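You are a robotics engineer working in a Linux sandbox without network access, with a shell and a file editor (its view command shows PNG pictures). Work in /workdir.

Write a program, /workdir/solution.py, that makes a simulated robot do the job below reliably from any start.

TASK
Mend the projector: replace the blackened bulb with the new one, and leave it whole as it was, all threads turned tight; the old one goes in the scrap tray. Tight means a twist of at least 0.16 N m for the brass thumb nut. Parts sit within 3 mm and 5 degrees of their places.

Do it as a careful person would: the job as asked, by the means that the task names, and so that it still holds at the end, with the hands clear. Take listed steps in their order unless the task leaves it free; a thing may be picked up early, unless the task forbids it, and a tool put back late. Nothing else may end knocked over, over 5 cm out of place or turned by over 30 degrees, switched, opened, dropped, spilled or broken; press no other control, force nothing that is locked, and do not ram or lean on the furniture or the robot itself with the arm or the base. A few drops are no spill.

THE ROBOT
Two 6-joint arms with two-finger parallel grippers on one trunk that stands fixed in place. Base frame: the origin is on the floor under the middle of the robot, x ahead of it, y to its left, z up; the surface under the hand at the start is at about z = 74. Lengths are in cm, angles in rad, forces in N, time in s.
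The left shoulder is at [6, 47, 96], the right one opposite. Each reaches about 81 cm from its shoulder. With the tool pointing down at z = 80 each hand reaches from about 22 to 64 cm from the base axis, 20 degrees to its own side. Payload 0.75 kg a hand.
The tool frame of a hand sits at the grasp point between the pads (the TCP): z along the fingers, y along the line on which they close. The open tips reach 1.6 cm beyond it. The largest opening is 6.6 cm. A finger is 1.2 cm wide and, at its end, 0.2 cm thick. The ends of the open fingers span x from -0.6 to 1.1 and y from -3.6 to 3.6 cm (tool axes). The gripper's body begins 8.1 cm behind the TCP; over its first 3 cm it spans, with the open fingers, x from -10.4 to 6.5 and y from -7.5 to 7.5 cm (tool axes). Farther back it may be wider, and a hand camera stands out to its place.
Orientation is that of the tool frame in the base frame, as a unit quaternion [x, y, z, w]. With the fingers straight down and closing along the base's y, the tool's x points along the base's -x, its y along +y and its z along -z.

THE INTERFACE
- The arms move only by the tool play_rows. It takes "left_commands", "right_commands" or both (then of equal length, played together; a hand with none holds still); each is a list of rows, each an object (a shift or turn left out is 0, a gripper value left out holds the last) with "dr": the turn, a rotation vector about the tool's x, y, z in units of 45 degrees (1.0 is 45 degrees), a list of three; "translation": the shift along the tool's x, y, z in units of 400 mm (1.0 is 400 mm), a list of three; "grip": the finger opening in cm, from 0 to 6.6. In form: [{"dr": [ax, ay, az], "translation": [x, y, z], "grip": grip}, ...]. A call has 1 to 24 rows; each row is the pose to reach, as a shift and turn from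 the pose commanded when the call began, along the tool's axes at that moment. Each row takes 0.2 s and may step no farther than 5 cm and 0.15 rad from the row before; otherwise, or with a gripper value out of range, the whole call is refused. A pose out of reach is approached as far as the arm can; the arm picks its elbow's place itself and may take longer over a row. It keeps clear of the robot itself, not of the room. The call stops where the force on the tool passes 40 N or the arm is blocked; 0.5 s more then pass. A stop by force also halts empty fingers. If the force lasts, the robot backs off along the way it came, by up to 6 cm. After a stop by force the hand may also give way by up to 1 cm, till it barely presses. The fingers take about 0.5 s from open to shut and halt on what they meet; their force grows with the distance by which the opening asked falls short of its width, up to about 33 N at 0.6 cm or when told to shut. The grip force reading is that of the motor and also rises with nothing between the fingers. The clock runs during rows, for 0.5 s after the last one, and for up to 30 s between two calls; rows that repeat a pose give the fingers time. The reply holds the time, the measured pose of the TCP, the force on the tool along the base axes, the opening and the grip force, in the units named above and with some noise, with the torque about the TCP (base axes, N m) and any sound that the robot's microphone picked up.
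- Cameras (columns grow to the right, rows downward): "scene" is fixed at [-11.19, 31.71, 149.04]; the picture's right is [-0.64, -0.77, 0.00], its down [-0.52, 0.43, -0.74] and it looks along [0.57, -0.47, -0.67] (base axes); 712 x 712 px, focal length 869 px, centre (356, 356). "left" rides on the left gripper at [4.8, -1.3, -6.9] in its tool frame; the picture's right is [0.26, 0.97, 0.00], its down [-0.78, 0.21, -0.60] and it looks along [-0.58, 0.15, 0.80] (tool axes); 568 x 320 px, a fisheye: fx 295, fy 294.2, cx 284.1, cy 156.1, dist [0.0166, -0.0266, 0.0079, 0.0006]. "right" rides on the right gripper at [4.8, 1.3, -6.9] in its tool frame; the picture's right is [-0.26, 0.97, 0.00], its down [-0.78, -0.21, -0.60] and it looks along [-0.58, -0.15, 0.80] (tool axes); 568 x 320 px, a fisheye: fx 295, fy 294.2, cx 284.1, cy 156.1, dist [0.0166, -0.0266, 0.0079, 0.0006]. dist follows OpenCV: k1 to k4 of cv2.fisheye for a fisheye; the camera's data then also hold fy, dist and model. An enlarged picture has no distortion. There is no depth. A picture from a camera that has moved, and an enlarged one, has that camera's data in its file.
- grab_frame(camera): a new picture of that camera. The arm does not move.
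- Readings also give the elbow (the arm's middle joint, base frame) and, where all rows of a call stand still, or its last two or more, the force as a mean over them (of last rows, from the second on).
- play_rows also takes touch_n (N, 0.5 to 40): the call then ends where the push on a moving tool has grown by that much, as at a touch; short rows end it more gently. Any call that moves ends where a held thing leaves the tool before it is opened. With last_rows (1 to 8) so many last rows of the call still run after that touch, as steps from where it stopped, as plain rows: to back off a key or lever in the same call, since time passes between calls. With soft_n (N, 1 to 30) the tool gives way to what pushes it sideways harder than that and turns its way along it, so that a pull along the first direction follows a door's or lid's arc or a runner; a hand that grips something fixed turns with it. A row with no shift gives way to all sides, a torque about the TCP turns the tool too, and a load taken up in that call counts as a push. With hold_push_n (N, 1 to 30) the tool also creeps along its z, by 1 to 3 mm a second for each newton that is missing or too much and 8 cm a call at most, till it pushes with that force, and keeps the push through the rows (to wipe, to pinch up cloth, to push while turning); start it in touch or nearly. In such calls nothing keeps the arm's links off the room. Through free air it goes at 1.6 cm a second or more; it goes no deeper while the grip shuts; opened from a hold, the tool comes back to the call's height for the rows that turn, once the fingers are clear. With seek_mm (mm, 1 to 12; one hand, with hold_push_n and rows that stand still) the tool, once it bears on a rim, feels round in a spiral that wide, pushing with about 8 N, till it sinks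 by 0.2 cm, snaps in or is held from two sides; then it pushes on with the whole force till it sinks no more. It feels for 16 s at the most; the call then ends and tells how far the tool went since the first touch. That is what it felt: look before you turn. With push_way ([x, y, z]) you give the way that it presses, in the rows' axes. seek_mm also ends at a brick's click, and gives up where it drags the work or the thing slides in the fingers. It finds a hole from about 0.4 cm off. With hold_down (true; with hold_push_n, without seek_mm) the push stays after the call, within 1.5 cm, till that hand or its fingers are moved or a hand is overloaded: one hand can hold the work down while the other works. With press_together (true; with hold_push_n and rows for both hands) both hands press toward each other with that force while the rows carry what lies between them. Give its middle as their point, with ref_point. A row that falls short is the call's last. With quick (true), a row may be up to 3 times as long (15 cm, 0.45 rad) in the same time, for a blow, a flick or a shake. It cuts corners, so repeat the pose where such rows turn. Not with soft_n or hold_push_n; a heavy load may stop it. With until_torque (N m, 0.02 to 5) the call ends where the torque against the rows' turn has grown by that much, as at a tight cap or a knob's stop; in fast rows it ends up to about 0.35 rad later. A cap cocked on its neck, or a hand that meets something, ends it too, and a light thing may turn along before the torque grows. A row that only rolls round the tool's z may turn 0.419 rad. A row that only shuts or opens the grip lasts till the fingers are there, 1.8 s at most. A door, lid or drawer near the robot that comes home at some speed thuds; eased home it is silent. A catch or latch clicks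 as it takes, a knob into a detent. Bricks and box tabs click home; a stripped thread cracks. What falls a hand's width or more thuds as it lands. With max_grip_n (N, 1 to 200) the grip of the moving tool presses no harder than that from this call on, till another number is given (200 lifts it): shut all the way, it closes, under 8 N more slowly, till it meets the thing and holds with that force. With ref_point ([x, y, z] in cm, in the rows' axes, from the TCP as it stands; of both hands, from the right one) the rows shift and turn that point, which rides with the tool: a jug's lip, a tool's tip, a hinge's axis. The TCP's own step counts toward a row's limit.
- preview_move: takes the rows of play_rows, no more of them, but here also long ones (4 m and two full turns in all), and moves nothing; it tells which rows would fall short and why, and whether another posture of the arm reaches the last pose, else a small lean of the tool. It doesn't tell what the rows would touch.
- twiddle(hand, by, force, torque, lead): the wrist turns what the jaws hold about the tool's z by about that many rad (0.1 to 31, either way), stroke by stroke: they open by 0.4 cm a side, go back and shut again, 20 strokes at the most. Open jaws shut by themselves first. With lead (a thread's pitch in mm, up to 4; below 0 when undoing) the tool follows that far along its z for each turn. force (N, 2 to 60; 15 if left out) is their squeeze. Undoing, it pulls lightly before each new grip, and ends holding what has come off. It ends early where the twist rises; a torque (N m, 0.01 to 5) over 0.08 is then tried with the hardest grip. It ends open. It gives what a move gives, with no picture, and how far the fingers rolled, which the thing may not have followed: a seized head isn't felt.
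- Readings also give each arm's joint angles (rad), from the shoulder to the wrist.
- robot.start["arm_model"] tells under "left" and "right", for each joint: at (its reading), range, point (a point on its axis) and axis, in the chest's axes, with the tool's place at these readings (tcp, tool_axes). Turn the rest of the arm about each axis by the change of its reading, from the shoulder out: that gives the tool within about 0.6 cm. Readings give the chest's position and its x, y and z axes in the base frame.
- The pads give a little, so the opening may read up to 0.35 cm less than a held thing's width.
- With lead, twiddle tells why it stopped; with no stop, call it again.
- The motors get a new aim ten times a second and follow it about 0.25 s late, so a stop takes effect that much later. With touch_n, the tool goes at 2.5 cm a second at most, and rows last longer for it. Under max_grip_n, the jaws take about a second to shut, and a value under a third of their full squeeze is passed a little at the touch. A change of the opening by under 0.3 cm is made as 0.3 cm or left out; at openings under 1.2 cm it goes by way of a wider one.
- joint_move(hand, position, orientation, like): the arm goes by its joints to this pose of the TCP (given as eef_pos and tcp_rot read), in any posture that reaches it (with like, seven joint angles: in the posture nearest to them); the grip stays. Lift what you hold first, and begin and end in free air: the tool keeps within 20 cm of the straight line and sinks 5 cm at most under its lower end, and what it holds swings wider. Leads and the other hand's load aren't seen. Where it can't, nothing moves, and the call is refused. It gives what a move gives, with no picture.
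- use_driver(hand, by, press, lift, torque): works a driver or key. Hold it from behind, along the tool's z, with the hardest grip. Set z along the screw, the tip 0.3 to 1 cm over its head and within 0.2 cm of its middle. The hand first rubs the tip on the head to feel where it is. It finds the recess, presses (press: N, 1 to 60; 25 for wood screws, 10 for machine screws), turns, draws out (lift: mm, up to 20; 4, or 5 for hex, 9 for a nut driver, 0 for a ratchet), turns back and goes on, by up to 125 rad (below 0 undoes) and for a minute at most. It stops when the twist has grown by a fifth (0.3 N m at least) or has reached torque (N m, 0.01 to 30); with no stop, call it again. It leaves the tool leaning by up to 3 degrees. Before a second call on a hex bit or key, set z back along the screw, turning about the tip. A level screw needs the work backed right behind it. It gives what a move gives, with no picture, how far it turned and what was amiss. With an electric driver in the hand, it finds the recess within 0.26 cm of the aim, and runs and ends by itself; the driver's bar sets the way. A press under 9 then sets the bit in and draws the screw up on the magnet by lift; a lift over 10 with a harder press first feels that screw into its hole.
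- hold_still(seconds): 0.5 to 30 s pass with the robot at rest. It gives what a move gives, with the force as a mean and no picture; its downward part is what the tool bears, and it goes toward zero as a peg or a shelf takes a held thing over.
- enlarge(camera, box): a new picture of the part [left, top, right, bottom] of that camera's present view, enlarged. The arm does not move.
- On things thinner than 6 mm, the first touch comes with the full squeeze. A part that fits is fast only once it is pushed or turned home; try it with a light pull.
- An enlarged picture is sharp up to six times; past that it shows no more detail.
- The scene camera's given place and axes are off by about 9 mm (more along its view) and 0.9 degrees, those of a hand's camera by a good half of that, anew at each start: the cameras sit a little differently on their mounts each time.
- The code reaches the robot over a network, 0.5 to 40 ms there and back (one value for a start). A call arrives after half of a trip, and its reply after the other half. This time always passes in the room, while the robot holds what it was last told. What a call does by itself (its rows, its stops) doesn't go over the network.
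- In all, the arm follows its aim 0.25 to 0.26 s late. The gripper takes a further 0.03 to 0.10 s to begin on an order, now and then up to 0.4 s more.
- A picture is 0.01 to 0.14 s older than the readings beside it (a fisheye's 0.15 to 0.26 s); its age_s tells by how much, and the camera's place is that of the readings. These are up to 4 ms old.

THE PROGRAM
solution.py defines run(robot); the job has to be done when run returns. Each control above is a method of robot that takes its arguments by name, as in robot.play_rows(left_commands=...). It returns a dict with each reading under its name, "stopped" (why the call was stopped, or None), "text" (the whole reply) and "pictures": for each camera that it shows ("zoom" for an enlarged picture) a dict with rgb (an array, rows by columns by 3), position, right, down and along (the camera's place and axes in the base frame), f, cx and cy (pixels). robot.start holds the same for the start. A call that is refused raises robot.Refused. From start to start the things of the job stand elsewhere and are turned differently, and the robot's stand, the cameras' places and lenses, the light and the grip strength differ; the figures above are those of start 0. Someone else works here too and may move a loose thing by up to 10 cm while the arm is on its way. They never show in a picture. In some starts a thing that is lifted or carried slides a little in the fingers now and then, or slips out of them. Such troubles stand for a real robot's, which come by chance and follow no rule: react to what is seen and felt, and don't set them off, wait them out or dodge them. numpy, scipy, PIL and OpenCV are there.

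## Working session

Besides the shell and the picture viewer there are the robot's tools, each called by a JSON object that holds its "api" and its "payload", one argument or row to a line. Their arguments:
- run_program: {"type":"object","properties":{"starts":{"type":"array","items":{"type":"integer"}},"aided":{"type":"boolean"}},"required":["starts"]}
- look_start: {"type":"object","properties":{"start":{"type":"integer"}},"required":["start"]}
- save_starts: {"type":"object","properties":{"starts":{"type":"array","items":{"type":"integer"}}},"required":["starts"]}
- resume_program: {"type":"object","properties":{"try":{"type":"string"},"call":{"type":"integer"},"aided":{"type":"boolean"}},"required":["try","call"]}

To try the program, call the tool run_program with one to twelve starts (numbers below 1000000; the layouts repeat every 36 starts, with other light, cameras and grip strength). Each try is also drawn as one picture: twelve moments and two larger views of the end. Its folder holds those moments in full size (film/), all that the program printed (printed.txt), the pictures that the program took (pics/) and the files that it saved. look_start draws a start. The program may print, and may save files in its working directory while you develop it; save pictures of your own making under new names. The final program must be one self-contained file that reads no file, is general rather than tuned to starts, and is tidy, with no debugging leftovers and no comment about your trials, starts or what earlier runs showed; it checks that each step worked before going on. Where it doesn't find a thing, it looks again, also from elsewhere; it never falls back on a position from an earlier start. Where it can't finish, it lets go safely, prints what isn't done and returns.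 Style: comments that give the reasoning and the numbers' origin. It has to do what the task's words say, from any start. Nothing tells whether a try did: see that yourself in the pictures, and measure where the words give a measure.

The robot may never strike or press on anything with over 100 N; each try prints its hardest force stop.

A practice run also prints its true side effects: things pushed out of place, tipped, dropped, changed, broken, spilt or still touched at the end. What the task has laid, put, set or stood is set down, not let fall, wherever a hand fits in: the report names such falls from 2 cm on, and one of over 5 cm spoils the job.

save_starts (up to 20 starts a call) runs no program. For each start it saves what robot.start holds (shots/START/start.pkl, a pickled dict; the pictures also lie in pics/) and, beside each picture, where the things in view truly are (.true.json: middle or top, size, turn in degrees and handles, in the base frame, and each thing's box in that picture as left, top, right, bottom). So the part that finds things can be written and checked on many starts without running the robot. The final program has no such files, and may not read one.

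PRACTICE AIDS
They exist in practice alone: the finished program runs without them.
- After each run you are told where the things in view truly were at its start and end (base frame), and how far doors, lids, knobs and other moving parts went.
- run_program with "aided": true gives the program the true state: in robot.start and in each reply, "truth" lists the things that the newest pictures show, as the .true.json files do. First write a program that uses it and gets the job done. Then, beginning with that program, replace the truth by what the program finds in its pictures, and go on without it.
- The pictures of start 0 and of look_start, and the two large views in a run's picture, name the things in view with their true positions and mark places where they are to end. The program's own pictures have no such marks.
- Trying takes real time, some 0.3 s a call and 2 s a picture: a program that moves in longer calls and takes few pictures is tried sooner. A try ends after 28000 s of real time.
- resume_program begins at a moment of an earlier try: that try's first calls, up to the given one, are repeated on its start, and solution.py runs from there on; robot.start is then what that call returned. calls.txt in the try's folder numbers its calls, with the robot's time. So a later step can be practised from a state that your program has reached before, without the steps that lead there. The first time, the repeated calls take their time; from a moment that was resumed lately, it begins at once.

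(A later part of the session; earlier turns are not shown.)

```bash
cd /workdir && cat src/z_dev.py src/mk.py && cat src/old/x0.py && cat tab.py && python3 tab.py
```

```text
# ---- development only
import pickle, time as _time, copyreg
np.set_printoptions(precision=2, suppress=True, linewidth=160)
LOG = []
def say(*a):
    with open('trace.txt', 'a') as f: print(f'[{len(LOG) + OFFSET[0]}]', *a, file=f)
_call = Link.call
def _logged(self, name, **kw):
    r = _call(self, name, **kw)
    d = dict(r); d['pictures'] = {c: {k: v for k, v in p.items() if k != 'rgb'} for c, p in r.get('pictures', {}).items()}
    d['est'] = {a.side: dict(T=a.T, q=a.q.copy(), mount=a.mount.copy(), width=a.width, aim=a.aim.copy()) for a in self.arms}
    LOG.append((name, kw, d))
    if r.get('stopped'): say('STOP', name, r['stopped'])
    return r
Link.call = _logged
def dump(): pickle.dump(LOG, open('log.pkl', 'wb'))
def save_state(name, obj):
    link = obj['link'] if isinstance(obj, dict) else obj.link
    robot, reading, link.robot, link.reading = link.robot, link.reading, None, None
    import io, zlib
    class P(pickle.Pickler):
        def reducer_override(self, o):
            if globals().get(type(o).__name__) is type(o) and not isinstance(o, type): return (copyreg._reconstructor, (type(o), object, None), o.__dict__)
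            return NotImplemented
        def persistent_id(self, o):
            if isinstance(o, type) and globals().get(o.__name__) is o: return o.__name__
            if isinstance(o, np.ndarray) and o.size > 50000: return (o.shape, o.dtype.str)
    f = io.BytesIO(); P(f).dump(obj); open(f'{name}_{len(LOG) + OFFSET[0]}.state', 'wb').write(zlib.compress(f.getvalue()))
    link.robot, link.reading = robot, reading
    say('state', name)
OFFSET = [0]
def load_state(robot, blob, n):
    import io, zlib, base64
    class U(pickle.Unpickler):
        def persistent_load(self, p): return globals()[p] if isinstance(p, str) else np.zeros(p[0], p[1])
    obj = U(io.BytesIO(zlib.decompress(base64.b64decode(blob)))).load()
    link = obj['link'] if isinstance(obj, dict) else obj.link
    link.robot = robot; link.reading = robot.start; OFFSET[0] = n
    return obj
def truth(r, name):
    for t in r.get('truth', []):
        if name in t['name'] and 'centre' in t: return t
import sys,base64,re
# mk.py file.. [state=PATH]
files=[a for a in sys.argv[1:] if '=' not in a]; st=[a[6:] for a in sys.argv[1:] if a.startswith('state=')]
s=''.join(open(f).read() for f in files)
if st:
    n=int(re.search(r'_(\d+)\.state',st[0]).group(1))
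    s+=f"\nBLOB={base64.b64encode(open(st[0],'rb').read())!r}\nNCALL={n}\n"
open('/workdir/solution.py','w').write(s)
def slot_edges():
    E = []
    for y in 2.4 + 0.8 * np.arange(6):
        for s in (-1, 1):
            E += [line((-2, y + s * .15, 89.21), (2, y + s * .15, 89.21), 0.45, s * EY)]
            E += [line((2 * s, y - .15, 89.21), (2 * s, y + .15, 89.21), 0.3, s * EX, 0.1)] * 2
    return np.vstack(E)
SLOTS = slot_edges()
COVER_TOP = np.vstack([SLOTS, rectangle(-2.9, 2.9, -2, 7.6, 89.2)])
BOARD = rectangle(-9.5, 9.5, -22.6, 39.4, 75, 1.0)
BOXES = [([-2.88,-1.98,79.4],[2.88,7.58,89.18]), ([-1.3,-1.3,89.2],[1.3,1.3,90.7]),([-4.5,-3.2,76],[4.5,22,79.4]),([-3.2,9,79],[3.2,23,89]),([-6.5,12,80],[6.5,15,90.2])]
def find_slots(view, xr, yr, angles=range(-8, 9, 2), scales=(0.93, 1, 1.07), z=89.2, res=0.06):
    xs, ys = np.arange(xr[0] - 4, xr[1] + 4, res), np.arange(yr[0] - 4, yr[1] + 4, res)
    g = np.log(view.plan(xs, ys, z)[0].astype(np.float32).mean(2) + 12)
    g = cv2.GaussianBlur(g, (0, 0), 0.06 / res) - cv2.GaussianBlur(g, (0, 0), 0.4 / res)
    a = np.arange(-3.3, 3.31, res); X, Y = np.meshgrid(a, a, indexing='ij'); best = (-1,)
    for an in angles:
        for sc in scales:
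            c, s = np.cos(an * DEG) / sc, np.sin(an * DEG) / sc
            x = c * X + s * Y; y = -s * X + c * Y
            t = -((abs(x) < 2) & (abs(y) < 2.2) & (abs((y % 0.8) - 0.4) < 0.15)).astype(np.float32)
            t = cv2.GaussianBlur(t, (0, 0), 0.08 / res) - cv2.GaussianBlur(t, (0, 0), 0.4 / res)
            _, v, _, l = cv2.minMaxLoc(cv2.matchTemplate(g, t, cv2.TM_CCOEFF_NORMED))
            if v > best[0]: best = (v, xs[l[1]] + 3.3, ys[l[0]] + 3.3, an, sc)
    v, x, y, an, sc = best; R = turn(-an * DEG * EZ)
    return v, pose(R @ view.T[:3, :3], R @ (view.T[:3, 3] - [x, y, z]) / sc + [0, 4.4, z])
def fit_cam(view, E, T, sigma, reaches):
    return fit_pose(lambda T: [(view, E[~hidden(E[:, :3], T[:3, 3], BOXES)], lambda X: X)], T, sigma, reaches)
def sight(arm, coarse):
    view = arm.look()
    if coarse:
        v, T = find_slots(view, (-3, 3), (1, 8))
        fits = [fit_cam(view, COVER_TOP, fit_cam(view, SLOTS, shift(0, dy) @ T, (0.02, 3), (2.5, 2)).T, (0.1, 3), (3, 2, 1.5)) for dy in (0, -.8, .8)]
        T = max(fits, key=lambda f: f.good).T
        f = fit_cam(view, np.vstack([COVER_TOP, BOARD]), T, (0.1, 3), (3, 2, 1.5))
    else: f = fit_cam(view, COVER_TOP, view.T, (0.005, .3), (4, 3, 2, 1.5))
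    d = between(view.T @ inv(arm.mount), f.T @ inv(arm.mount))
    say('sight', f.good, f.shown, d[:3] / DEG, d[3:])
    if coarse is not None and f.good > 90: arm.learn(f)
    elif f.good > 25: arm.trust(f)
def sight_nut(arm, z, cover=True):
    view = arm.look()
    def sights(T):
        E = outline(1.3, z, z + 1.5, T[:3, 3], rim=False)
        C = COVER_TOP[~hidden(COVER_TOP[:, :3], T[:3, 3], [([-1.3, -1.3, 89.3], [1.3, 1.3, z + 1.5])])]
        return [(view, np.vstack([E, E, C]), lambda X: X)]
    f = fit_pose(sights, view.T, (0.005, .3), (6, 4, 3, 2, 1.5))
    d = between(view.T @ inv(arm.mount), f.T @ inv(arm.mount))
    say('sight_nut', f.good, f.shown, d[:3] / DEG, d[3:])
    arm.fix = (arm.q.copy(), between(arm.modelled(arm.q), f.T @ inv(arm.mount)))
def calibrate(arm):
    V = []
    for w in (3.5, 6.6):
        arm.grip(w); v = arm.look(); v.mask[:] = False; V.append((v, arm.width))
    m = arm.mount
    say('mount', arm.measure_mount(V), between(m, arm.mount))
def rep(arm, T, tag=''):
    d = between(T, arm.T); say(tag, 'err', d[:3] / DEG, d[3:], 'F', arm.link.reading[arm.side + '_contact_force'], 'w', arm.width)
def run(robot):
    try: go(robot)
    finally: dump()
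import json,pickle,glob
for s in range(36):
    d=pickle.load(open(f'shots/{s}/start.pkl','rb'))
    T={}
    for c in ['scene','left','right']:
        for t in json.load(open(f'shots/{s}/pics/000_{c}.true.json'))['things']:
            if 'centre' in t: T[t['name']]=t
    print(s,'cam',d['pictures']['scene']['position'],round(d['pictures']['scene']['f']),d['pictures']['scene']['rgb'].shape,'L',d['left_eef_pos'],'R',d['right_eef_pos'],d['chest position'])
    print('    ',' | '.join(f"{n[-9:]} {t['centre']} {t['yaw']} {t['tilt']}" for n,t in sorted(T.items())))
0 cam [-11.19  31.71 149.04] 869 (712, 712, 3) L [36.85, 19.57, 103.39] R [34.56, -6.72, 103.29] [-0.0, 0.01, 96.0]
     thumb nut [36.7, 5.1, 89.9] -90.0 0 | red cover [36.7, 7.9, 84.3] -90.0 0 | new bulb [32.1, -2.3, 76.3] -43.0 90 | projector [36.7, 14.9, 82.6] -90.0 0 | r leaflet [69.8, 3.4, 87.3] -78.0 0 | crap tray [36.7, -12.8, 76.1] -90.0 0 | lap board [36.7, 13.5, 75.4] -90.0 0
1 cam [ 31.41 -59.65 143.15] 810 (712, 712, 3) L [30.52, 17.91, 111.27] R [27.8, -7.78, 107.66] [0.0, 0.0, 96.0]
     thumb nut [36.7, 5.1, 89.9] -90.0 0 | red cover [36.7, 7.9, 84.3] -90.0 0 | new bulb [28.4, -7.2, 76.3] -7.0 90 | projector [36.7, 14.9, 82.6] -90.0 0 | crap tray [36.7, -12.8, 76.1] -90.0 0 | lap board [36.7, 13.5, 75.4] -90.0 0
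2 cam [ 12.79 -56.65 136.13] 935 (712, 712, 3) L [31.47, 16.17, 105.59] R [28.02, -6.73, 108.56] [-0.0, -0.01, 96.01]
     thumb nut [36.7, 5.1, 89.9] -90.0 0 | red cover [36.7, 7.9, 84.3] -90.0 0 | new bulb [38.4, -0.2, 76.2] -92.0 90 | projector [36.7, 14.9, 82.6] -90.0 0 | r leaflet [62.2, 16.2, 87.3] -78.0 0 | crap tray [38.5, -11.4, 76.1] -91.0 0 | lap board [36.7, 13.5, 75.4] -90.0 0
3 cam [-64.47 -59.43 178.68] 978 (712, 712, 3) L [36.07, 37.63, 109.74] R [35.18, -3.11, 103.23] [-0.01, 0.02, 96.01]
     thumb nut [41.7, 15.1, 89.9] -90.0 0 | red cover [41.7, 17.9, 84.3] -90.0 0 | new bulb [47.6, 5.0, 76.3] 10.0 90 | projector [41.7, 24.9, 82.6] -90.0 0 | crap tray [41.7, -2.8, 76.1] -90.0 0 | lap board [41.7, 23.5, 75.4] -90.0 0
4 cam [ 10.63 -12.1  167.01] 963 (712, 712, 3) L [32.3, 14.3, 103.38] R [33.36, -11.33, 103.32] [-0.0, -0.0, 96.0]
     thumb nut [41.7, 0.1, 89.9] -90.0 0 | red cover [41.7, 2.9, 84.3] -90.0 0 | new bulb [34.5, -9.2, 76.3] -111.0 90 | projector [41.7, 9.9, 82.6] -90.0 0 | r leaflet [65.0, -1.9, 87.3] -90.0 0 | crap tray [41.7, -17.8, 76.1] -90.0 0 | lap board [41.7, 8.5, 75.4] -90.0 0
5 cam [ 32.23  71.97 142.87] 788 (712, 712, 3) L [35.73, 21.65, 106.59] R [34.07, -8.78, 103.24] [0.01, -0.0, 95.99]
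     thumb nut [41.7, 5.1, 89.9] -90.0 0 | red cover [41.7, 7.9, 84.3] -90.0 0 | new bulb [48.9, -3.3, 76.3] 117.0 90 | projector [41.7, 14.9, 82.6] -90.0 0 | r leaflet [69.1, 7.4, 87.3] -100.0 0 | crap tray [32.7, -8.5, 76.1] -117.0 0 | lap board [41.7, 13.5, 75.4] -90.0 0
6 cam [  6.25  60.11 110.96] 978 (712, 712, 3) L [33.11, 12.18, 103.4] R [28.9, -20.41, 114.65] [0.0, -0.01, 95.99]
     thumb nut [41.7, -4.9, 89.9] -90.0 0 | red cover [41.7, -2.1, 84.3] -90.0 0 | new bulb [36.7, -13.1, 76.2] -38.0 90 | projector [41.7, 4.9, 82.6] -90.0 0 | crap tray [41.7, -22.8, 76.1] -90.0 0 | lap board [41.7, 3.5, 75.4] -90.0 0
7 cam [-26.39  55.39 184.67] 978 (712, 712, 3) L [36.5, 20.21, 103.4] R [34.37, -7.61, 103.24] [0.01, 0.01, 96.0]
     thumb nut [41.7, 5.1, 89.9] -90.0 0 | red cover [41.7, 7.9, 84.3] -90.0 0 | new bulb [49.7, -5.0, 76.2] -55.0 91 | projector [41.7, 14.9, 82.6] -90.0 0 | r leaflet [68.4, 20.3, 87.3] -83.0 0 | crap tray [34.1, -9.9, 76.1] 174.0 0 | lap board [41.7, 13.5, 75.4] -90.0 0
8 cam [ -6.64 -26.26 159.83] 978 (712, 712, 3) L [32.7, 13.27, 103.43] R [31.63, -15.43, 103.43] [-0.0, -0.0, 96.01]
     thumb nut [36.7, 0.1, 89.9] -90.0 0 | red cover [36.7, 2.9, 84.3] -90.0 0 | new bulb [31.4, -11.1, 76.3] -22.0 90 | projector [36.7, 9.9, 82.6] -90.0 0 | r leaflet [64.9, 2.3, 87.3] -102.0 0 | crap tray [41.9, -17.6, 76.1] -78.0 0 | lap board [36.7, 8.5, 75.4] -90.0 0
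9 cam [ 21.71  86.89 169.12] 978 (712, 712, 3) L [29.78, 74.52, 106.28] R [27.88, -7.31, 108.49] [-0.0, -0.0, 96.01]
     thumb nut [41.7, 5.1, 89.9] -90.0 0 | red cover [41.7, 7.9, 84.3] -90.0 0 | new bulb [36.8, -3.8, 76.3] -35.0 90 | projector [41.7, 14.9, 82.6] -90.0 0 | crap tray [41.7, -12.8, 76.1] -90.0 0 | lap board [41.7, 13.5, 75.4] -90.0 0
10 cam [ 25.22  64.81 145.71] 751 (712, 712, 3) L [32.76, 13.01, 103.33] R [31.48, -15.88, 103.45] [-0.0, -0.0, 96.01]
     thumb nut [41.7, 0.1, 89.9] -90.0 0 | red cover [41.7, 2.9, 84.3] -90.0 0 | new bulb [38.9, -5.5, 76.3] 108.0 90 | projector [41.7, 9.9, 82.6] -90.0 0 | r leaflet [71.2, 3.5, 87.3] -99.0 0 | crap tray [34.0, -14.7, 76.1] -117.0 0 | lap board [41.7, 8.5, 75.4] -90.0 0
11 cam [-49.75 -49.   154.15] 978 (712, 712, 3) L [39.06, 24.5, 103.47] R [27.72, -7.7, 106.68] [0.01, 0.01, 96.01]
     thumb nut [41.7, 5.1, 89.9] -90.0 0 | red cover [41.7, 7.9, 84.3] -90.0 0 | new bulb [46.3, -3.5, 76.3] -11.0 90 | projector [41.7, 14.9, 82.6] -90.0 0 | r leaflet [71.5, 10.9, 87.3] -102.0 0 | crap tray [33.0, -8.5, 76.1] 102.0 0 | lap board [41.7, 13.5, 75.4] -90.0 0
12 cam [ 34.87  55.61 164.21] 841 (712, 712, 3) L [30.86, 17.24, 109.63] R [27.28, -9.43, 109.34] [-0.0, 0.01, 96.0]
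     thumb nut [46.7, 5.1, 89.9] -90.0 0 | red cover [46.7, 7.9, 84.3] -90.0 0 | new bulb [55.0, -1.9, 76.2] -106.0 91 | projector [46.7, 14.9, 82.6] -90.0 0 | crap tray [39.8, -11.0, 76.1] 176.0 0 | lap board [46.7, 13.5, 75.4] -90.0 0
13 cam [ 19.39  63.17 139.17] 791 (712, 712, 3) L [33.53, 10.95, 103.31] R [31.67, -15.56, 103.43] [-0.01, -0.02, 95.98]
     thumb nut [41.7, 0.1, 89.9] -90.0 0 | red cover [41.7, 2.9, 84.3] -90.0 0 | new bulb [34.0, -7.2, 76.2] 60.0 90 | projector [41.7, 9.9, 82.6] -90.0 0 | r leaflet [71.3, 7.2, 87.3] -86.0 0 | crap tray [50.2, -14.7, 76.1] -58.0 0 | lap board [41.7, 8.5, 75.4] -90.0 0
14 cam [ 15.22   4.13 170.69] 978 (712, 712, 3) L [31.6, 15.79, 103.41] R [34.41, -7.46, 103.34] [-0.01, 0.01, 95.98]
     thumb nut [46.7, 5.1, 89.9] -90.0 0 | red cover [46.7, 7.9, 84.3] -90.0 0 | new bulb [39.8, -4.8, 76.3] -57.0 90 | projector [46.7, 14.9, 82.6] -90.0 0 | r leaflet [71.9, 11.5, 87.3] -89.0 0 | crap tray [45.4, -12.7, 76.1] 91.0 0 | lap board [46.7, 13.5, 75.4] -90.0 0
15 cam [-41.47 -36.19 170.39] 978 (712, 712, 3) L [33.98, 24.32, 109.61] R [34.24, -8.16, 103.31] [0.01, 0.01, 95.98]
     thumb nut [36.7, 10.1, 89.9] -90.0 0 | red cover [36.7, 12.9, 84.3] -90.0 0 | new bulb [28.9, 1.0, 76.2] 120.0 90 | projector [36.7, 19.9, 82.6] -90.0 0 | r leaflet [63.7, 23.0, 87.3] -103.0 0 | crap tray [36.7, -7.8, 76.1] -90.0 0 | lap board [36.7, 18.5, 75.4] -90.0 0
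16 cam [-20.17  42.61 137.68] 826 (712, 712, 3) L [31.87, 27.16, 112.86] R [28.59, -3.58, 106.76] [-0.03, -0.02, 95.97]
     thumb nut [36.7, 10.1, 89.9] -90.0 0 | red cover [36.7, 12.9, 84.3] -90.0 0 | new bulb [29.6, 1.2, 76.3] 34.0 90 | projector [36.7, 19.9, 82.6] -90.0 0 | crap tray [36.7, -7.8, 76.1] -90.0 0 | lap board [36.7, 18.5, 75.4] -90.0 0
17 cam [-10.16 -40.13 139.49] 916 (712, 712, 3) L [31.41, 16.1, 103.48] R [33.46, -11.15, 103.39] [-0.0, -0.01, 95.99]
     thumb nut [41.7, 5.1, 89.9] -90.0 0 | red cover [41.7, 7.9, 84.3] -90.0 0 | new bulb [56.6, -8.9, 75.2] 158.0 90 | projector [41.7, 14.9, 82.6] -90.0 0 | crap tray [41.7, -12.8, 76.1] -90.0 0 | lap board [41.7, 13.5, 75.4] -90.0 0
18 cam [ -4.96 -70.74 162.67] 978 (712, 712, 3) L [29.14, 20.09, 112.13] R [28.4, -4.94, 106.67] [-0.0, 0.0, 95.99]
     thumb nut [51.7, 10.1, 89.9] -90.0 0 | red cover [51.7, 12.9, 84.3] -90.0 0 | new bulb [50.8, 4.3, 76.2] -91.0 90 | projector [51.7, 19.9, 82.6] -90.0 0 | crap tray [54.2, -9.1, 76.1] 33.0 0 | lap board [51.7, 18.5, 75.4] -90.0 0
19 cam [ 38.34 -48.12 150.18] 774 (712, 712, 3) L [37.13, 29.98, 103.47] R [34.45, -7.12, 103.31] [-0.02, 0.01, 96.0]
     thumb nut [51.7, 10.1, 89.9] -90.0 0 | red cover [51.7, 12.9, 84.3] -90.0 0 | new bulb [61.1, 10.3, 76.2] 70.0 89 | projector [51.7, 19.9, 82.6] -90.0 0 | crap tray [51.7, -7.8, 76.1] -90.0 0 | lap board [51.7, 18.5, 75.4] -90.0 0
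20 cam [-23.17  69.76 186.28] 978 (712, 712, 3) L [40.99, 38.57, 106.64] R [28.83, -0.16, 103.27] [-0.01, -0.01, 96.01]
     thumb nut [36.7, 15.1, 89.9] -90.0 0 | red cover [36.7, 17.9, 84.3] -90.0 0 | new bulb [47.2, 8.9, 76.0] -35.0 107 | projector [36.7, 24.9, 82.6] -90.0 0 | r leaflet [60.1, 34.2, 87.3] -84.0 0 | crap tray [39.4, -3.8, 76.1] -84.0 0 | lap board [36.7, 23.5, 75.4] -90.0 0
21 cam [ -5.07  -3.08 202.55] 978 (712, 712, 3) L [31.47, 16.03, 103.39] R [33.67, -10.12, 103.35] [-0.02, 0.01, 96.03]
     thumb nut [41.7, 5.1, 89.9] -90.0 0 | red cover [41.7, 7.9, 84.3] -90.0 0 | new bulb [49.6, -2.5, 76.3] -151.0 90 | projector [41.7, 14.9, 82.6] -90.0 0 | r leaflet [65.2, 14.6, 87.3] -91.0 0 | crap tray [41.7, -12.8, 76.1] -90.0 0 | lap board [41.7, 13.5, 75.4] -90.0 0
22 cam [ 18.81   2.32 169.75] 918 (712, 712, 3) L [32.31, 26.67, 112.2] R [28.58, -3.72, 106.41] [0.01, 0.01, 96.02]
     thumb nut [41.7, 15.1, 89.9] -90.0 0 | red cover [41.7, 17.9, 84.3] -90.0 0 | new bulb [38.1, 8.8, 76.2] -60.0 90 | projector [41.7, 24.9, 82.6] -90.0 0 | crap tray [48.1, -0.3, 76.1] -1.0 0 | lap board [41.7, 23.5, 75.4] -90.0 0
23 cam [ 12.14 103.83 157.13] 978 (712, 712, 3) L [38.0, 33.99, 110.62] R [28.43, -4.66, 106.09] [0.01, -0.01, 96.0]
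     thumb nut [41.7, 10.1, 89.9] -90.0 0 | red cover [41.7, 12.9, 84.3] -90.0 0 | new bulb [35.6, 1.5, 76.3] 18.0 90 | projector [41.7, 19.9, 82.6] -90.0 0 | crap tray [41.7, -7.8, 76.1] -90.0 0 | lap board [41.7, 18.5, 75.4] -90.0 0
24 cam [-15.76 -31.59 148.75] 923 (712, 712, 3) L [30.64, 17.69, 111.2] R [32.85, -12.8, 103.37] [0.0, -0.01, 95.99]
     thumb nut [41.7, 5.1, 89.9] -90.0 0 | red cover [41.7, 7.9, 84.3] -90.0 0 | new bulb [37.8, -1.0, 76.2] 131.0 90 | projector [41.7, 14.9, 82.6] -90.0 0 | crap tray [36.5, -12.5, 76.1] -127.0 0 | lap board [41.7, 13.5, 75.4] -90.0 0
25 cam [ 20.12 -70.42 176.25] 978 (712, 712, 3) L [34.92, 22.93, 106.32] R [34.0, -9.16, 103.28] [-0.01, 0.0, 95.99]
     thumb nut [46.7, 10.1, 89.9] -90.0 0 | red cover [46.7, 12.9, 84.3] -90.0 0 | new bulb [46.0, 4.5, 76.2] -96.0 90 | projector [46.7, 19.9, 82.6] -90.0 0 | crap tray [46.7, -7.8, 76.1] -90.0 0 | lap board [46.7, 18.5, 75.4] -90.0 0
26 cam [ 13.35 -66.98 137.03] 902 (712, 712, 3) L [26.25, 12.17, 106.99] R [27.29, -9.15, 108.28] [0.0, -0.01, 95.98]
     thumb nut [36.7, 0.1, 89.9] -90.0 0 | red cover [36.7, 2.9, 84.3] -90.0 0 | new bulb [41.8, -4.7, 76.2] 77.0 90 | projector [36.7, 9.9, 82.6] -90.0 0 | r leaflet [63.2, -5.1, 87.3] -81.0 0 | crap tray [36.7, -17.8, 76.1] -90.0 0 | lap board [36.7, 8.5, 75.4] -90.0 0
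27 cam [ 20.5   72.12 183.48] 978 (712, 712, 3) L [32.78, 13.08, 103.39] R [32.55, -13.46, 103.34] [0.0, -0.0, 95.98]
     thumb nut [41.7, 0.1, 89.9] -90.0 0 | red cover [41.7, 2.9, 84.3] -90.0 0 | new bulb [50.6, -8.8, 76.2] -26.0 90 | projector [41.7, 9.9, 82.6] -90.0 0 | crap tray [43.3, -17.0, 76.1] 109.0 0 | lap board [41.7, 8.5, 75.4] -90.0 0
28 cam [ -7.2   38.13 153.56] 858 (712, 712, 3) L [31.21, 27.91, 116.37] R [28.86, 1.24, 103.27] [-0.02, 0.01, 96.02]
     thumb nut [36.7, 15.1, 89.9] -90.0 0 | red cover [36.7, 17.9, 84.3] -90.0 0 | new bulb [31.2, 6.7, 76.3] -167.0 90 | projector [36.7, 24.9, 82.6] -90.0 0 | r leaflet [65.5, 10.8, 87.3] -76.0 0 | crap tray [37.3, -4.5, 76.1] 161.0 0 | lap board [36.7, 23.5, 75.4] -90.0 0
29 cam [ 13.92  30.62 175.08] 726 (712, 712, 3) L [36.47, 33.17, 109.86] R [28.7, -2.78, 107.93] [0.0, 0.0, 96.01]
     thumb nut [36.7, 10.1, 89.9] -90.0 0 | red cover [36.7, 12.9, 84.3] -90.0 0 | new bulb [43.3, 3.1, 76.3] -105.0 90 | projector [36.7, 19.9, 82.6] -90.0 0 | r leaflet [64.3, 25.5, 87.3] -92.0 0 | crap tray [36.7, -7.8, 76.1] -90.0 0 | lap board [36.7, 18.5, 75.4] -90.0 0
30 cam [ 17.95  93.36 135.93] 790 (712, 712, 3) L [30.62, 28.58, 115.24] R [28.81, -0.38, 103.28] [-0.01, -0.01, 96.0]
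     thumb nut [41.7, 15.1, 89.9] -90.0 0 | red cover [41.7, 17.9, 84.3] -90.0 0 | new bulb [34.1, 6.8, 76.2] 102.0 90 | projector [41.7, 24.9, 82.6] -90.0 0 | crap tray [50.0, 1.5, 76.1] 117.0 0 | lap board [41.7, 23.5, 75.4] -90.0 0
31 cam [ 40.49  71.08 150.46] 756 (712, 712, 3) L [30.02, 18.78, 112.16] R [28.43, -5.04, 108.0] [-0.01, 0.01, 96.0]
     thumb nut [46.7, 10.1, 89.9] -90.0 0 | red cover [46.7, 12.9, 84.3] -90.0 0 | new bulb [50.7, 3.4, 76.2] 24.0 90 | projector [46.7, 19.9, 82.6] -90.0 0 | crap tray [53.4, -6.2, 76.1] 92.0 0 | lap board [46.7, 18.5, 75.4] -90.0 0
32 cam [ 16.3  -44.43 152.89] 812 (712, 712, 3) L [35.44, 22.17, 103.42] R [28.56, -4.33, 108.1] [-0.0, 0.0, 96.01]
     thumb nut [46.7, 10.1, 89.9] -90.0 0 | red cover [46.7, 12.9, 84.3] -90.0 0 | new bulb [41.8, 3.9, 76.2] 28.0 90 | projector [46.7, 19.9, 82.6] -90.0 0 | crap tray [39.0, -5.1, 76.1] -73.0 0 | lap board [46.7, 18.5, 75.4] -90.0 0
33 cam [  8.35  87.62 174.18] 978 (712, 712, 3) L [26.02, 12.65, 109.13] R [27.36, -9.12, 105.68] [-0.01, -0.01, 95.99]
     thumb nut [41.7, 5.1, 89.9] -90.0 0 | red cover [41.7, 7.9, 84.3] -90.0 0 | new bulb [48.3, -4.5, 76.3] 97.0 90 | projector [41.7, 14.9, 82.6] -90.0 0 | crap tray [32.9, -8.5, 76.1] -168.0 0 | lap board [41.7, 13.5, 75.4] -90.0 0
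34 cam [ 41.25 -52.01 135.68] 832 (712, 712, 3) L [29.39, 29.73, 115.24] R [34.76, -5.79, 103.33] [-0.0, -0.0, 96.0]
     thumb nut [46.7, 15.1, 89.9] -90.0 0 | red cover [46.7, 17.9, 84.3] -90.0 0 | new bulb [51.6, 8.4, 76.2] 44.0 90 | projector [46.7, 24.9, 82.6] -90.0 0 | crap tray [50.5, -0.9, 76.1] -62.0 0 | lap board [46.7, 23.5, 75.4] -90.0 0
35 cam [ 23.69  35.89 170.02] 826 (712, 712, 3) L [28.08, 21.57, 112.96] R [28.82, -1.16, 103.3] [-0.01, -0.0, 96.0]
     thumb nut [41.7, 15.1, 89.9] -90.0 0 | red cover [41.7, 17.9, 84.3] -90.0 0 | new bulb [45.8, 5.0, 76.2] -174.0 90 | projector [41.7, 24.9, 82.6] -90.0 0 | crap tray [41.7, -2.8, 76.1] -90.0 0 | lap board [41.7, 23.5, 75.4] -90.0 0
```

```bash
cd /workdir && cat dev/ov.py dev/sheet.py && ls runs/*/ | head -80 && ls runs/011_start0/pics runs/012_start0/pics runs/013_start0/pics runs/006_start8/pics | head -150
```

```text
import sys,pickle,json,glob,numpy as np,cv2
from PIL import Image
exec(open('/workdir/src/a_geo.py').read())
np.set_printoptions(precision=2,suppress=True,linewidth=200)
def shots(run):
    L=pickle.load(open(f'/workdir/runs/{run}/log.pkl','rb'))
    fs=[f for f in sorted(glob.glob(f'/workdir/runs/{run}/pics/*.png'),key=lambda f:int(f.split('/')[-1].split('_')[0])) if '/000_' not in f]
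    cs=[(i+1,n,kw,d) for i,(n,kw,d) in enumerate(L) if d['pictures']]
    out={}
    for f,(i,n,kw,d) in zip(fs[-len(cs):],cs):
        p=dict(list(d['pictures'].values())[0]); p['rgb']=np.array(Image.open(f).convert('RGB'))
        v=View(p); v.cam=kw['camera']; v.call=i; v.est=d['est']; v.truth=d.get('truth'); v.kind=n
        if v.cam!='scene': e=d['est'][v.cam]; v.T=e['T']@e['mount']
        out[int(f.split('/')[-1].split('_')[0])]=v
    return out
def bright(v,g=0.55): return (255*(v.rgb/255.)**g).astype(np.uint8)
def draw(im,v,P,col=(0,255,255),s=1,r=1):
    for u in v.project(P):
        if np.all(np.abs(u)<5000): cv2.circle(im,tuple(int(x) for x in (u+.5)*s*16-8),r*16,col,-1,cv2.LINE_AA,4)
def sheet(ims,cols,name='a',q=88):
    h=max(i.shape[0] for i in ims); w=max(i.shape[1] for i in ims); rows=(len(ims)+cols-1)//cols
    S=np.zeros((rows*h,cols*w,3),np.uint8)
    for k,i in enumerate(ims): S[k//cols*h:k//cols*h+i.shape[0],k%cols*w:k%cols*w+i.shape[1]]=i
    Image.fromarray(S).save(f'/workdir/pics/{name}.jpg',quality=q)
import sys,glob
from PIL import Image,ImageDraw
def sheet(fs,cols,w,out='/workdir/pics/a.jpg'):
    ims=[Image.open(f).convert('RGB') for f in fs]
    h=int(w*min(i.height/i.width for i in ims))
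    W=Image.new('RGB',(cols*w,h*((len(ims)+cols-1)//cols)))
    for k,(i,f) in enumerate(zip(ims,fs)):
        s=min(w/i.width,h/i.height); i=i.resize((int(i.width*s),int(i.height*s)),Image.LANCZOS)
        ImageDraw.Draw(i).text((3,3),f.split('/')[-1][:-4],fill=(0,255,0))
        W.paste(i,((k%cols)*w,(k//cols)*h))
    W.save(out,quality=88)
if __name__=='__main__': sheet(sys.argv[3:],int(sys.argv[1]),int(sys.argv[2]))
runs/002_start1/:
pics

runs/004_start22/:
calls.txt
film
film.png
pics
printed.txt
solution.py

runs/005_start0/:
calls.txt
film
film.png
log.pkl
pics
printed.txt
solution.py

runs/006_start0/:
calls.txt
film
film.png
log.pkl
pics
printed.txt
solution.py

runs/006_start8/:
calls.txt
film
film.png
log.pkl
pics
printed.txt
solution.py

runs/007_start0/:
calls.txt
film
film.png
log.pkl
pics
printed.txt
s1.pkl
solution.py
trace.txt

runs/008_start0/:
calls.txt
film
film.png
log.pkl
pics
printed.txt
solution.py
trace.txt

runs/009_start0/:
calls.txt
cover_138.state
film
film.png
log.pkl
nut_103.state
open_153.state
pics
printed.txt
solution.py
trace.txt

runs/010_start0/:
calls.txt
film
film.png
log.pkl
pics
printed.txt
solution.py
runs/006_start8/pics:
000_left.json
000_left.png
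000_right.json
000_right.png
000_scene.json
000_scene.png
006_left.json
006_left.png
007_zoom.json
007_zoom.png
009_left.json
009_left.png
010_zoom.json
010_zoom.png
012_left.json
012_left.png
013_zoom.json
013_zoom.png
016_left.json
016_left.png
017_zoom.json
017_zoom.png
019_left.json
019_left.png
020_zoom.json
020_zoom.png
023_left.json
023_left.png
024_zoom.json
024_zoom.png
029_left.json
029_left.png
031_left.json
031_left.png
033_left.json
033_left.png
036_left.json
036_left.png
038_left.json
038_left.png
040_left.json
040_left.png
043_left.json
043_left.png
045_left.json
045_left.png
048_left.json
048_left.png
050_left.json
050_left.png
052_left.json
052_left.png
055_left.json
055_left.png
057_left.json
057_left.png
059_left.json
059_left.png
062_left.json
062_left.png
064_left.json
064_left.png
066_left.json
066_left.png
069_left.json
069_left.png
071_left.json
071_left.png
073_left.json
073_left.png
076_left.json
076_left.png
078_left.json
078_left.png
084_right.json
084_right.png
085_zoom.json
085_zoom.png
088_right.json
088_right.png
089_zoom.json
089_zoom.png
091_right.json
091_right.png
092_zoom.json
092_zoom.png
094_right.json
094_right.png
095_zoom.json
095_zoom.png
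098_right.json
098_right.png
099_zoom.json
099_zoom.png
101_right.json
101_right.png
102_zoom.json
102_zoom.png
107_right.json
107_right.png
110_right.json
110_right.png
112_right.json
112_right.png
114_right.json
114_right.png
117_right.json
117_right.png
119_right.json
119_right.png
121_right.json
121_right.png
124_right.json
124_right.png
126_right.json
126_right.png
128_right.json
128_right.png
131_right.json
131_right.png
133_right.json
133_right.png
135_right.json
135_right.png
138_right.json
138_right.png
140_right.json
140_right.png
142_right.json
142_right.png
144_right.json
144_right.png
147_right.json
147_right.png
149_right.json
149_right.png
151_right.json
151_right.png
154_right.json
154_right.png
156_right.json
156_right.png
158_scene.json
158_scene.png

runs/011_start0/pics:
000_left.json
000_left.png
000_right.json
```

View /workdir/start0/pics/000_scene.png

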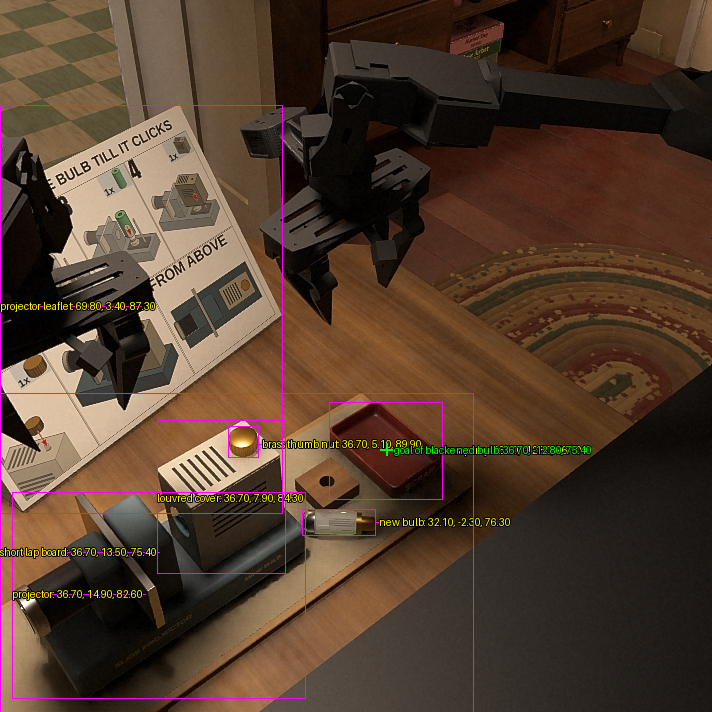

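```bash
cd /workdir && for f in x1 x2 x3 x4 x5; do echo "### $f"; cat src/old/$f.py; done; ls runs/011_start0/pics runs/012_start0/pics runs/013_start0/pics runs/009_start0/pics | grep png | tr '\n' ' '
```

```text
### x1
def slot_edges():
    E = []
    for y in 2.4 + 0.8 * np.arange(6):
        for s in (-1, 1):
            E += [line((-2, y + s * .15, 89.21), (2, y + s * .15, 89.21), 0.45, s * EY)]
            E += [line((2 * s, y - .15, 89.21), (2 * s, y + .15, 89.21), 0.3, s * EX, 0.1)] * 2
    return np.vstack(E)
SLOTS = slot_edges()
COVER_TOP = np.vstack([SLOTS, rectangle(-2.9, 2.9, -2, 7.6, 89.2)])
BOARD = rectangle(-9.5, 9.5, -22.6, 39.4, 75, 1.0)
BOXES = [([-2.88,-1.98,79.4],[2.88,7.58,89.18]), ([-1.3,-1.3,89.2],[1.3,1.3,90.7]),([-4.5,-3.2,76],[4.5,22,79.4]),([-3.2,9,79],[3.2,23,89]),([-6.5,12,80],[6.5,15,90.2])]
def find_slots(view, xr, yr, angles=range(-8, 9, 2), scales=(0.93, 1, 1.07), z=89.2, res=0.06):
    xs, ys = np.arange(xr[0] - 4, xr[1] + 4, res), np.arange(yr[0] - 4, yr[1] + 4, res)
    g = np.log(view.plan(xs, ys, z)[0].astype(np.float32).mean(2) + 12)
    g = cv2.GaussianBlur(g, (0, 0), 0.06 / res) - cv2.GaussianBlur(g, (0, 0), 0.4 / res)
    a = np.arange(-3.3, 3.31, res); X, Y = np.meshgrid(a, a, indexing='ij'); best = (-1,)
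    for an in angles:
        for sc in scales:
            c, s = np.cos(an * DEG) / sc, np.sin(an * DEG) / sc
            x = c * X + s * Y; y = -s * X + c * Y
            t = -((abs(x) < 2) & (abs(y) < 2.2) & (abs((y % 0.8) - 0.4) < 0.15)).astype(np.float32)
            t = cv2.GaussianBlur(t, (0, 0), 0.08 / res) - cv2.GaussianBlur(t, (0, 0), 0.4 / res)
            _, v, _, l = cv2.minMaxLoc(cv2.matchTemplate(g, t, cv2.TM_CCOEFF_NORMED))
            if v > best[0]: best = (v, xs[l[1]] + 3.3, ys[l[0]] + 3.3, an, sc)
    v, x, y, an, sc = best; R = turn(-an * DEG * EZ)
    return v, pose(R @ view.T[:3, :3], R @ (view.T[:3, 3] - [x, y, z]) / sc + [0, 4.4, z])
def fit_cam(view, E, T, sigma, reaches):
    return fit_pose(lambda T: [(view, E[~hidden(E[:, :3], T[:3, 3], BOXES)], lambda X: X)], T, sigma, reaches)
def sight(arm, coarse):
    view = arm.look()
    if coarse:
        v, T = find_slots(view, (-3, 3), (1, 8))
        fits = [fit_cam(view, COVER_TOP, fit_cam(view, SLOTS, shift(0, dy) @ T, (0.02, 3), (2.5, 2)).T, (0.1, 3), (3, 2, 1.5)) for dy in (0, -.8, .8)]
        T = max(fits, key=lambda f: f.good).T
        f = fit_cam(view, np.vstack([COVER_TOP, BOARD]), T, (0.1, 3), (3, 2, 1.5))
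    else: f = fit_cam(view, np.vstack([COVER_TOP, BOARD]), view.T, (0.01, .3), (4, 3, 2, 1.5))
    d = between(view.T @ inv(arm.mount), f.T @ inv(arm.mount))
    say('sight', f.good, f.shown, d[:3] / DEG, d[3:])
    if f.good > 90: arm.learn(f)
def calibrate(arm):
    V = []
    for w in (3.5, 6.6):
        arm.grip(w); v = arm.look(); v.mask[:] = False; V.append((v, arm.width))
    m = arm.mount
    say('mount', arm.measure_mount(V), between(m, arm.mount))
def rep(arm, T, tag=''):
    d = between(T, arm.T); say(tag, 'err', d[:3] / DEG, d[3:], 'F', arm.link.reading[arm.side + '_contact_force'], 'w', arm.width)
def run(robot):
    try: go(robot)
    finally: dump()
def go(robot):
    link = Link(robot); L, R = Arm(link, 'left'), Arm(link, 'right'); link.arms = [L, R]
    o = truth(robot.start, 'nut')['centre']
    for a in link.arms: a.base = a.base_prior = shift(-o[0], -o[1])
    R.move(R.base @ pose(tool_down(), (30, -30, 103)))
    L.move(pose(tool_down(-90 * DEG, 0), (0, 10, 100)))
    calibrate(L)
    for i, (yaw, lean, p) in enumerate([(-90, 10, (0, 8, 99)), (-30, 10, (-4, 6, 98)), (-150, 5, (1, 8, 98)), (-90, 25, (0, 6, 96)), (-90, 0, (0, 6, 94))]):
        L.move(pose(tool_down(yaw * DEG, lean * DEG), p)); sight(L, i < 3)
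    L.mount_free = False
    say('faults', L.faults / DEG, L.base[:3, 3], L.mount[:3, 3])
    rng = np.random.default_rng(0)
    for i in range(8):
        T = pose(tool_down(-90 * DEG), np.array([0, 3, 95]) + rng.uniform(-1.5, 1.5, 3))
        L.move(T, 5); rep(L, T, 'moved'); n = len(LOG); ok = L.settle(T); rep(L, T, f'settled {ok} {len(LOG)-n}')
        sight(L, False)
    T = pose(tool_down(-90 * DEG), (0, 0, 93.3)); L.grip(4.0); L.move(T, 5); L.settle(T); sight(L, False); L.settle(T)
    T = pose(tool_down(-90 * DEG), (0, 0, 91.1)); L.move(T, 2); rep(L, T); L.settle(T); rep(L, T); sight(L, False)
    L.grip(0, max_grip_n=15); rep(L, T, 'gripped'); L.look(); L.grip(3.4)
    save_state('s1', arms=link.arms)
    for i in range(8):
        r = link.call('twiddle', hand='left', by=-2 * np.pi, force=25, lead=-1.0); L.forget_aim()
        say([l for l in r['text'].split('\n') if not l.startswith(('right', 'chest', 'left_e', 'left_tcp'))]); rep(L, T)
        r = link.call('grab_frame', camera='left'); say(truth(r, 'nut'))
        if L.width < 2.9: break
    L.move(shift(0, 0, 3) @ L.T, 3); L.look(); link.call('grab_frame', camera='scene')
### x2
def go(robot):
    link = Link(robot); L, R = Arm(link, 'left'), Arm(link, 'right'); link.arms = [L, R]
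    o = truth(robot.start, 'nut')['centre']
    for a in link.arms: a.base = a.base_prior = shift(-o[0], -o[1])
    R.move(R.base @ pose(tool_down(), (30, -30, 103)))
    L.move(pose(tool_down(-90 * DEG, 0), (0, 10, 100)))
    calibrate(L)
    for i, (yaw, lean, p) in enumerate([(-90, 10, (0, 8, 99)), (-30, 10, (-4, 6, 98)), (-150, 5, (1, 8, 98)), (-90, 25, (0, 6, 96)), (-90, 0, (0, 6, 94))]):
        L.move(pose(tool_down(yaw * DEG, lean * DEG), p)); sight(L, True)
    L.mount_free = False
    T = pose(tool_down(-90 * DEG), (0, 0, 93.3)); L.move(T, 5); L.roll(-2.9)
    z = 89.2; zs = []; PAD = np.array([0.4, 0, 1.5])
    for i in range(12):
        T = pose(tool_down(np.arctan2(-L.T[1, 0], -L.T[0, 0])), (0, 0, z + 0.5)) @ shift(*-PAD)
        L.move(T, 2); sight_nut(L, z); L.settle(T, PAD, across=0.06, tries=5); rep(L, T)
        L.grip(0, max_grip_n=25 if i == 0 else 12); w = L.width
        q1 = L.q.copy()
        r = L.spin(2.9, PAD); say('rolled', (L.q - q1) * 1000, r['left_wrist_torque'], r['left_contact_force'], w, L.width, r['time_s'])
        r = link.call('grab_frame', camera='left'); t = truth(r, 'nut'); say(t['centre'], t['yaw'], t['tilt'], truth(r, 'cover')['centre'], truth(r, 'cover')['yaw'])
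        zs.append(t['centre'][2])
        if i >= 5 and zs[-1] <= zs[-3] or i == 11: break
        L.grip(4.2); L.roll(-2.9); z = t['centre'][2] - 0.72
    save_state('nut', dict(link=link))
    L.move(shift(0, 0, 4) @ L.T, 3); L.look(); link.call('grab_frame', camera='scene')
    L.roll(0.5); L.move(pose(tool_down(0), (0, 8, 99))); L.look(); L.move(pose(tool_down(0), (-5, 36, 99))); L.move(pose(tool_down(0), (-5, 36, 79))); L.look()
    T = pose(tool_down(0), (-5, 36, 77.05)); L.move(T, 2, free=False); rep(L, T); L.grip(4); L.move(shift(0, 0, 4) @ T, 4)
    r = link.call('grab_frame', camera='left'); say(truth(r, 'nut'))
    L.move(pose(tool_down(0), (-5, 36, 99)), grip=6.6)
    L.move(pose(tool_down(-90 * DEG, 10 * DEG), (0, 4, 96))); sight(L, None); L.look((0, 0, 89.5), 4)
    T = pose(tool_down(-90 * DEG), (0, 2.8, 92)); L.move(T, 4); sight(L, None); L.settle(T)
    T = pose(tool_down(-90 * DEG), (0, 2.8, 88.7)); L.move(T, 2, free=False); rep(L, T); sight(L, None); L.settle(T)
    L.grip(0, max_grip_n=25); rep(L, T, 'gripped'); L.look()
    save_state('cover', dict(link=link))
    for h in (1.5, 5, 11):
        L.move(shift(0, 0, h) @ T, 3, free=False); rep(L, shift(0, 0, h) @ T, 'lift'); r = link.call('grab_frame', camera='left'); say(truth(r, 'cover'))
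    link.call('grab_frame', camera='scene')
    L.move(pose(tool_down(-90 * DEG), (5, 31, 101.5)), 8); T = pose(tool_down(-90 * DEG), (5, 31, 84.1)); L.move(shift(0, 0, 2) @ T, 8); L.move(T, 2, free=False); rep(L, T)
    L.grip(6.6); L.move(shift(0, 0, 4) @ T, 3); r = link.call('grab_frame', camera='left'); say(r['truth'])
    L.move(pose(tool_down(-90 * DEG), (5, 31, 100)))
    L.move(pose(tool_down(-90 * DEG, 15 * DEG), (0, 6, 97)))
    save_state('open', dict(link=link))
    r = link.call('grab_frame', camera='left'); say(r['truth'])
    r = link.call('grab_frame', camera='scene'); say(r['truth'])
### x3
def go(robot):
    link = Link(robot); L, R = Arm(link, 'left'), Arm(link, 'right'); link.arms = [L, R]
    o = truth(robot.start, 'nut')['centre']
    for a in link.arms: a.base = a.base_prior = shift(-o[0], -o[1])
    R.move(R.base @ pose(tool_down(), (30, -30, 103)))
    L.move(pose(tool_down(-90 * DEG, 0), (0, 10, 100)))
    calibrate(L)
    for i, (yaw, lean, p) in enumerate([(-90, 10, (0, 8, 99)), (-30, 10, (-4, 6, 98)), (-150, 5, (1, 8, 98)), (-90, 25, (0, 6, 96)), (-90, 0, (0, 6, 94))]):
        L.move(pose(tool_down(yaw * DEG, lean * DEG), p)); sight(L, True)
    L.mount_free = False
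    L.move(pose(tool_down(-90 * DEG), (0, 0, 93.3)), 5)
    for z, xs in ((91.05, (0, .3, .6, .9, 1.2, -.2, -.4, -.6, -.8, -1.0, 1.5)),):
      for x in xs:
        T = pose(tool_down(-90 * DEG), (0, -x, z))
        L.move(T, 2); sight(L, None); sight(L, None); L.settle(T); sight(L, None)
        p0 = apply(inv(L.T), (0, 0, 90))
        L.grip(0, max_grip_n=8); sight(L, None)
        r = link.call('grab_frame', camera='left')
        say('x', x, 'nut in tool', p0, apply(inv(L.T), (0, 0, 90)), 'w', L.width, link.reading['left_finger_force'], truth(r, 'nut')['centre'])
        L.grip(4.2)
### x4
def go(robot):
    link = load_state(robot, BLOB, NCALL)['link']; L, R = link.arms
    def tr(*names):
        r = link.call('grab_frame', camera='left')
        say([(t['name'][-8:], t['centre'], t['yaw'], t['tilt']) for t in r['truth'] if 'centre' in t and any(n in t['name'] for n in names) and 'leaf' not in t['name']])
    def tour(z):
        for yaw, lean, p in [(-90, 20, (0, 5, z)), (-90, 0, (0, 5.5, z - 2)), (0, 0, (-4, 4, z)), (0, -15, (-5, 4, z - 2)), (-170, 0, (4, 4, z))]:
            L.move(pose(tool_down(yaw * DEG, lean * DEG), p)); L.look(); L.look((0, 3.5, 81), 11)
    tour(95)
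    PAD = np.array([0.4, 0, 1.5])
    at = lambda x, y, z, yaw=-90: pose(tool_down(yaw * DEG), (x, y, z)) @ shift(*-PAD)
    L.move(at(0, 4.25, 91)); L.settle(at(0, 4.25, 91)); L.look()
    T = at(0, 4.25, 86.6); L.move(T, 3); L.settle(T, PAD, 0.06, tries=4); L.look(); L.grip(0, max_grip_n=12); rep(L, T, 'glass'); L.look()
    for h in (1, 4, 11):
        L.move(shift(0, 0, h) @ T, 3, free=False); rep(L, shift(0, 0, h) @ T, 'lift'); tr('glass', 'bulb')
    L.move(at(-5.5, 31, 97.6)); L.move(at(-5.5, 31, 84)); tr('glass')
    T = at(-5.5, 31, 81.5); L.move(T, 2, free=False); rep(L, T); L.grip(6.6); L.move(shift(0, 0, 4) @ T, 3); tr('glass')
    L.move(at(-5.5, 31, 96)); tour(95)
    L.move(at(0, 4.25, 91), grip=4.5); L.settle(at(0, 4.25, 91)); L.look()
    T = at(0, 4.25, 85.5); L.move(T, 3); L.settle(T, PAD, 0.06, tries=4); L.look()
    save_state('bulb', dict(link=link))
    L.grip(0, max_grip_n=20); rep(L, T, 'bulb'); L.look()
    for h in (0.5, 1, 1.5, 2, 3, 4, 5, 7):
        r = L.move(shift(0, 0, h) @ T, 1.5, free=False); rep(L, T, f'pull {h}'); say(r.get('sound'), r['left_finger_force'], [l for l in r['text'].split('\n') if 'sound' in l or 'hear' in l]); tr('bulb', 'projector')
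    L.move(at(0, 4.25, 95)); L.look((0, 4.3, 81), 8); link.call('enlarge', camera='scene', box=[100, 300, 400, 600])
    L.move(at(0, 9, 96, -90)); L.look(); L.look((0, 4.3, 81), 8)
    L.move(at(3, 0, 96, 0)); L.look(); L.look((0, 4.3, 81), 8)
    save_state('pulled', dict(link=link))
### x5
def go(robot):
    link = load_state(robot, BLOB, NCALL)['link']; L, R = link.arms
    def tr(*names):
        r = link.call('grab_frame', camera='left')
        say([(t['name'][-8:], t['centre'], t['yaw'], t['tilt']) for t in r['truth'] if 'centre' in t and any(n in t['name'] for n in names) and 'leaf' not in t['name']])
    PAD = np.array([0.4, 0, 1.5])
    at = lambda x, y, z, yaw=-90, lean=0: pose(tool_down(yaw * DEG, lean * DEG), (x, y, z)) @ shift(*-PAD)
    S = View(robot.start['pictures']['scene']) if 'scene' in robot.start['pictures'] else View(link.call('grab_frame', camera='scene')['pictures']['scene'])
    def scene(p, size): link.call('enlarge', camera='scene', box=zoom_box(S, L.base @ S.T, p, size))
    L.move(at(-6, -4, 98, -90, -20)); L.move(at(-2, -17, 88, -45, -45))
    T = at(-1.2, -17.2, 79.6, -45, -52); L.move(T, 4, free=False); tr('bulb'); L.grip(3.6); tr('bulb'); L.move(shift(0, 0, 6) @ T, 4); tr('bulb'); L.move(at(-8, -6, 98, -60, -20), grip=6.6)
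    for yaw, lean, p in [(-90, 20, (0, 5, 91)), (-90, 0, (0, 6, 91)), (0, 0, (-2, 4.3, 91)), (0, -30, (-3, 4.3, 90)), (0, -45, (-2, 4.3, 88)), (-170, 0, (3, 4, 92))]:
        L.move(at(0, 4, 95, yaw, lean)); L.move(at(*p, yaw, lean)); L.look(); L.look((0, 4.3, 81), 6); L.look((0, 0, 89.5), 4); L.move(at(0, 4, 95, yaw, lean))
    for yaw, lean, p in [(-90, 10, (-5, -6, 92)), (0, 0, (-8, -7, 92)), (-40, -20, (-9, -5, 86))]:
        L.move(at(*p, yaw, lean)); L.look(); L.look((-4.6, -7.4, 76.3), 9)
    L.move(at(-8, 0, 94, -40))
    for yaw in (-40, -85, -130, -175, 50, 5):
        L.move(at(-8, 0, 94, yaw)) if yaw != 50 else L.move(at(-8, 0, 94, -60)) and L.move(at(-8, 0, 94, yaw))
        scene((-8, 0, 104), 32); L.look()
    L.move(at(-8, 0, 94, 0, -45)); scene((-14, 0, 102), 36); L.look()
    link.call('grab_frame', camera='scene')
000_left.png 000_right.png 000_scene.png 005_left.png 007_left.png 009_left.png 012_left.png 015_left.png 017_left.png 020_left.png 025_left.png 032_left.png 037_left.png 050_left.png 055_left.png 068_left.png 073_left.png 080_left.png 085_left.png 091_left.png 095_left.png 102_left.png 106_left.png 112_left.png 117_left.png 124_left.png 126_left.png 127_scene.png 130_left.png 134_left.png 139_left.png 142_left.png 143_zoom.png 146_left.png 150_left.png 163_left.png 165_left.png 168_left.png 170_left.png 171_scene.png 178_left.png 181_left.png 182_scene.png 000_left.png 000_right.png 000_scene.png 005_left.png 007_left.png 009_left.png 012_left.png 015_left.png 017_left.png 020_left.png 025_left.png 031_left.png 036_left.png 043_left.png 048_left.png 055_left.png 060_left.png 072_left.png 077_left.png 088_left.png 093_left.png 099_left.png 104_left.png 111_left.png 116_left.png 122_left.png 127_left.png 134_left.png 138_left.png 146_left.png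 151_left.png 157_left.png 159_left.png 160_scene.png 163_left.png 166_left.png 171_left.png 174_left.png 175_zoom.png 177_left.png 190_left.png 199_left.png 201_left.png 203_left.png 205_left.png 206_scene.png 212_left.png 216_left.png 217_scene.png 218_left.png 219_zoom.png 222_left.png 223_zoom.png 225_left.png 226_zoom.png 228_left.png 229_zoom.png 232_left.png 233_zoom.png 237_left.png 240_left.png 242_left.png 244_left.png 246_left.png 248_left.png 252_left.png 256_left.png 259_left.png 260_zoom.png 262_left.png 263_zoom.png 266_left.png 267_zoom.png 269_left.png 270_zoom.png 273_left.png 274_zoom.png 278_left.png 281_left.png 284_left.png 286_left.png 288_left.png 290_left.png 292_left.png 294_left.png 296_left.png 298_left.png 300_left.png 302_zoom.png 303_zoom.png 305_left.png 306_zoom.png 309_left.png 310_zoom.png 311_zoom.png 312_scene.png 316_left.png 318_left.png 320_left.png 324_left.png 325_zoom.png 326_zoom.png 331_left.png 332_zoom.png 333_zoom.png 337_left.png 338_zoom.png 339_zoom.png 343_left.png 344_zoom.png 345_zoom.png 349_left.png 350_zoom.png 351_zoom.png 357_left.png 358_zoom.png 359_zoom.png 
```

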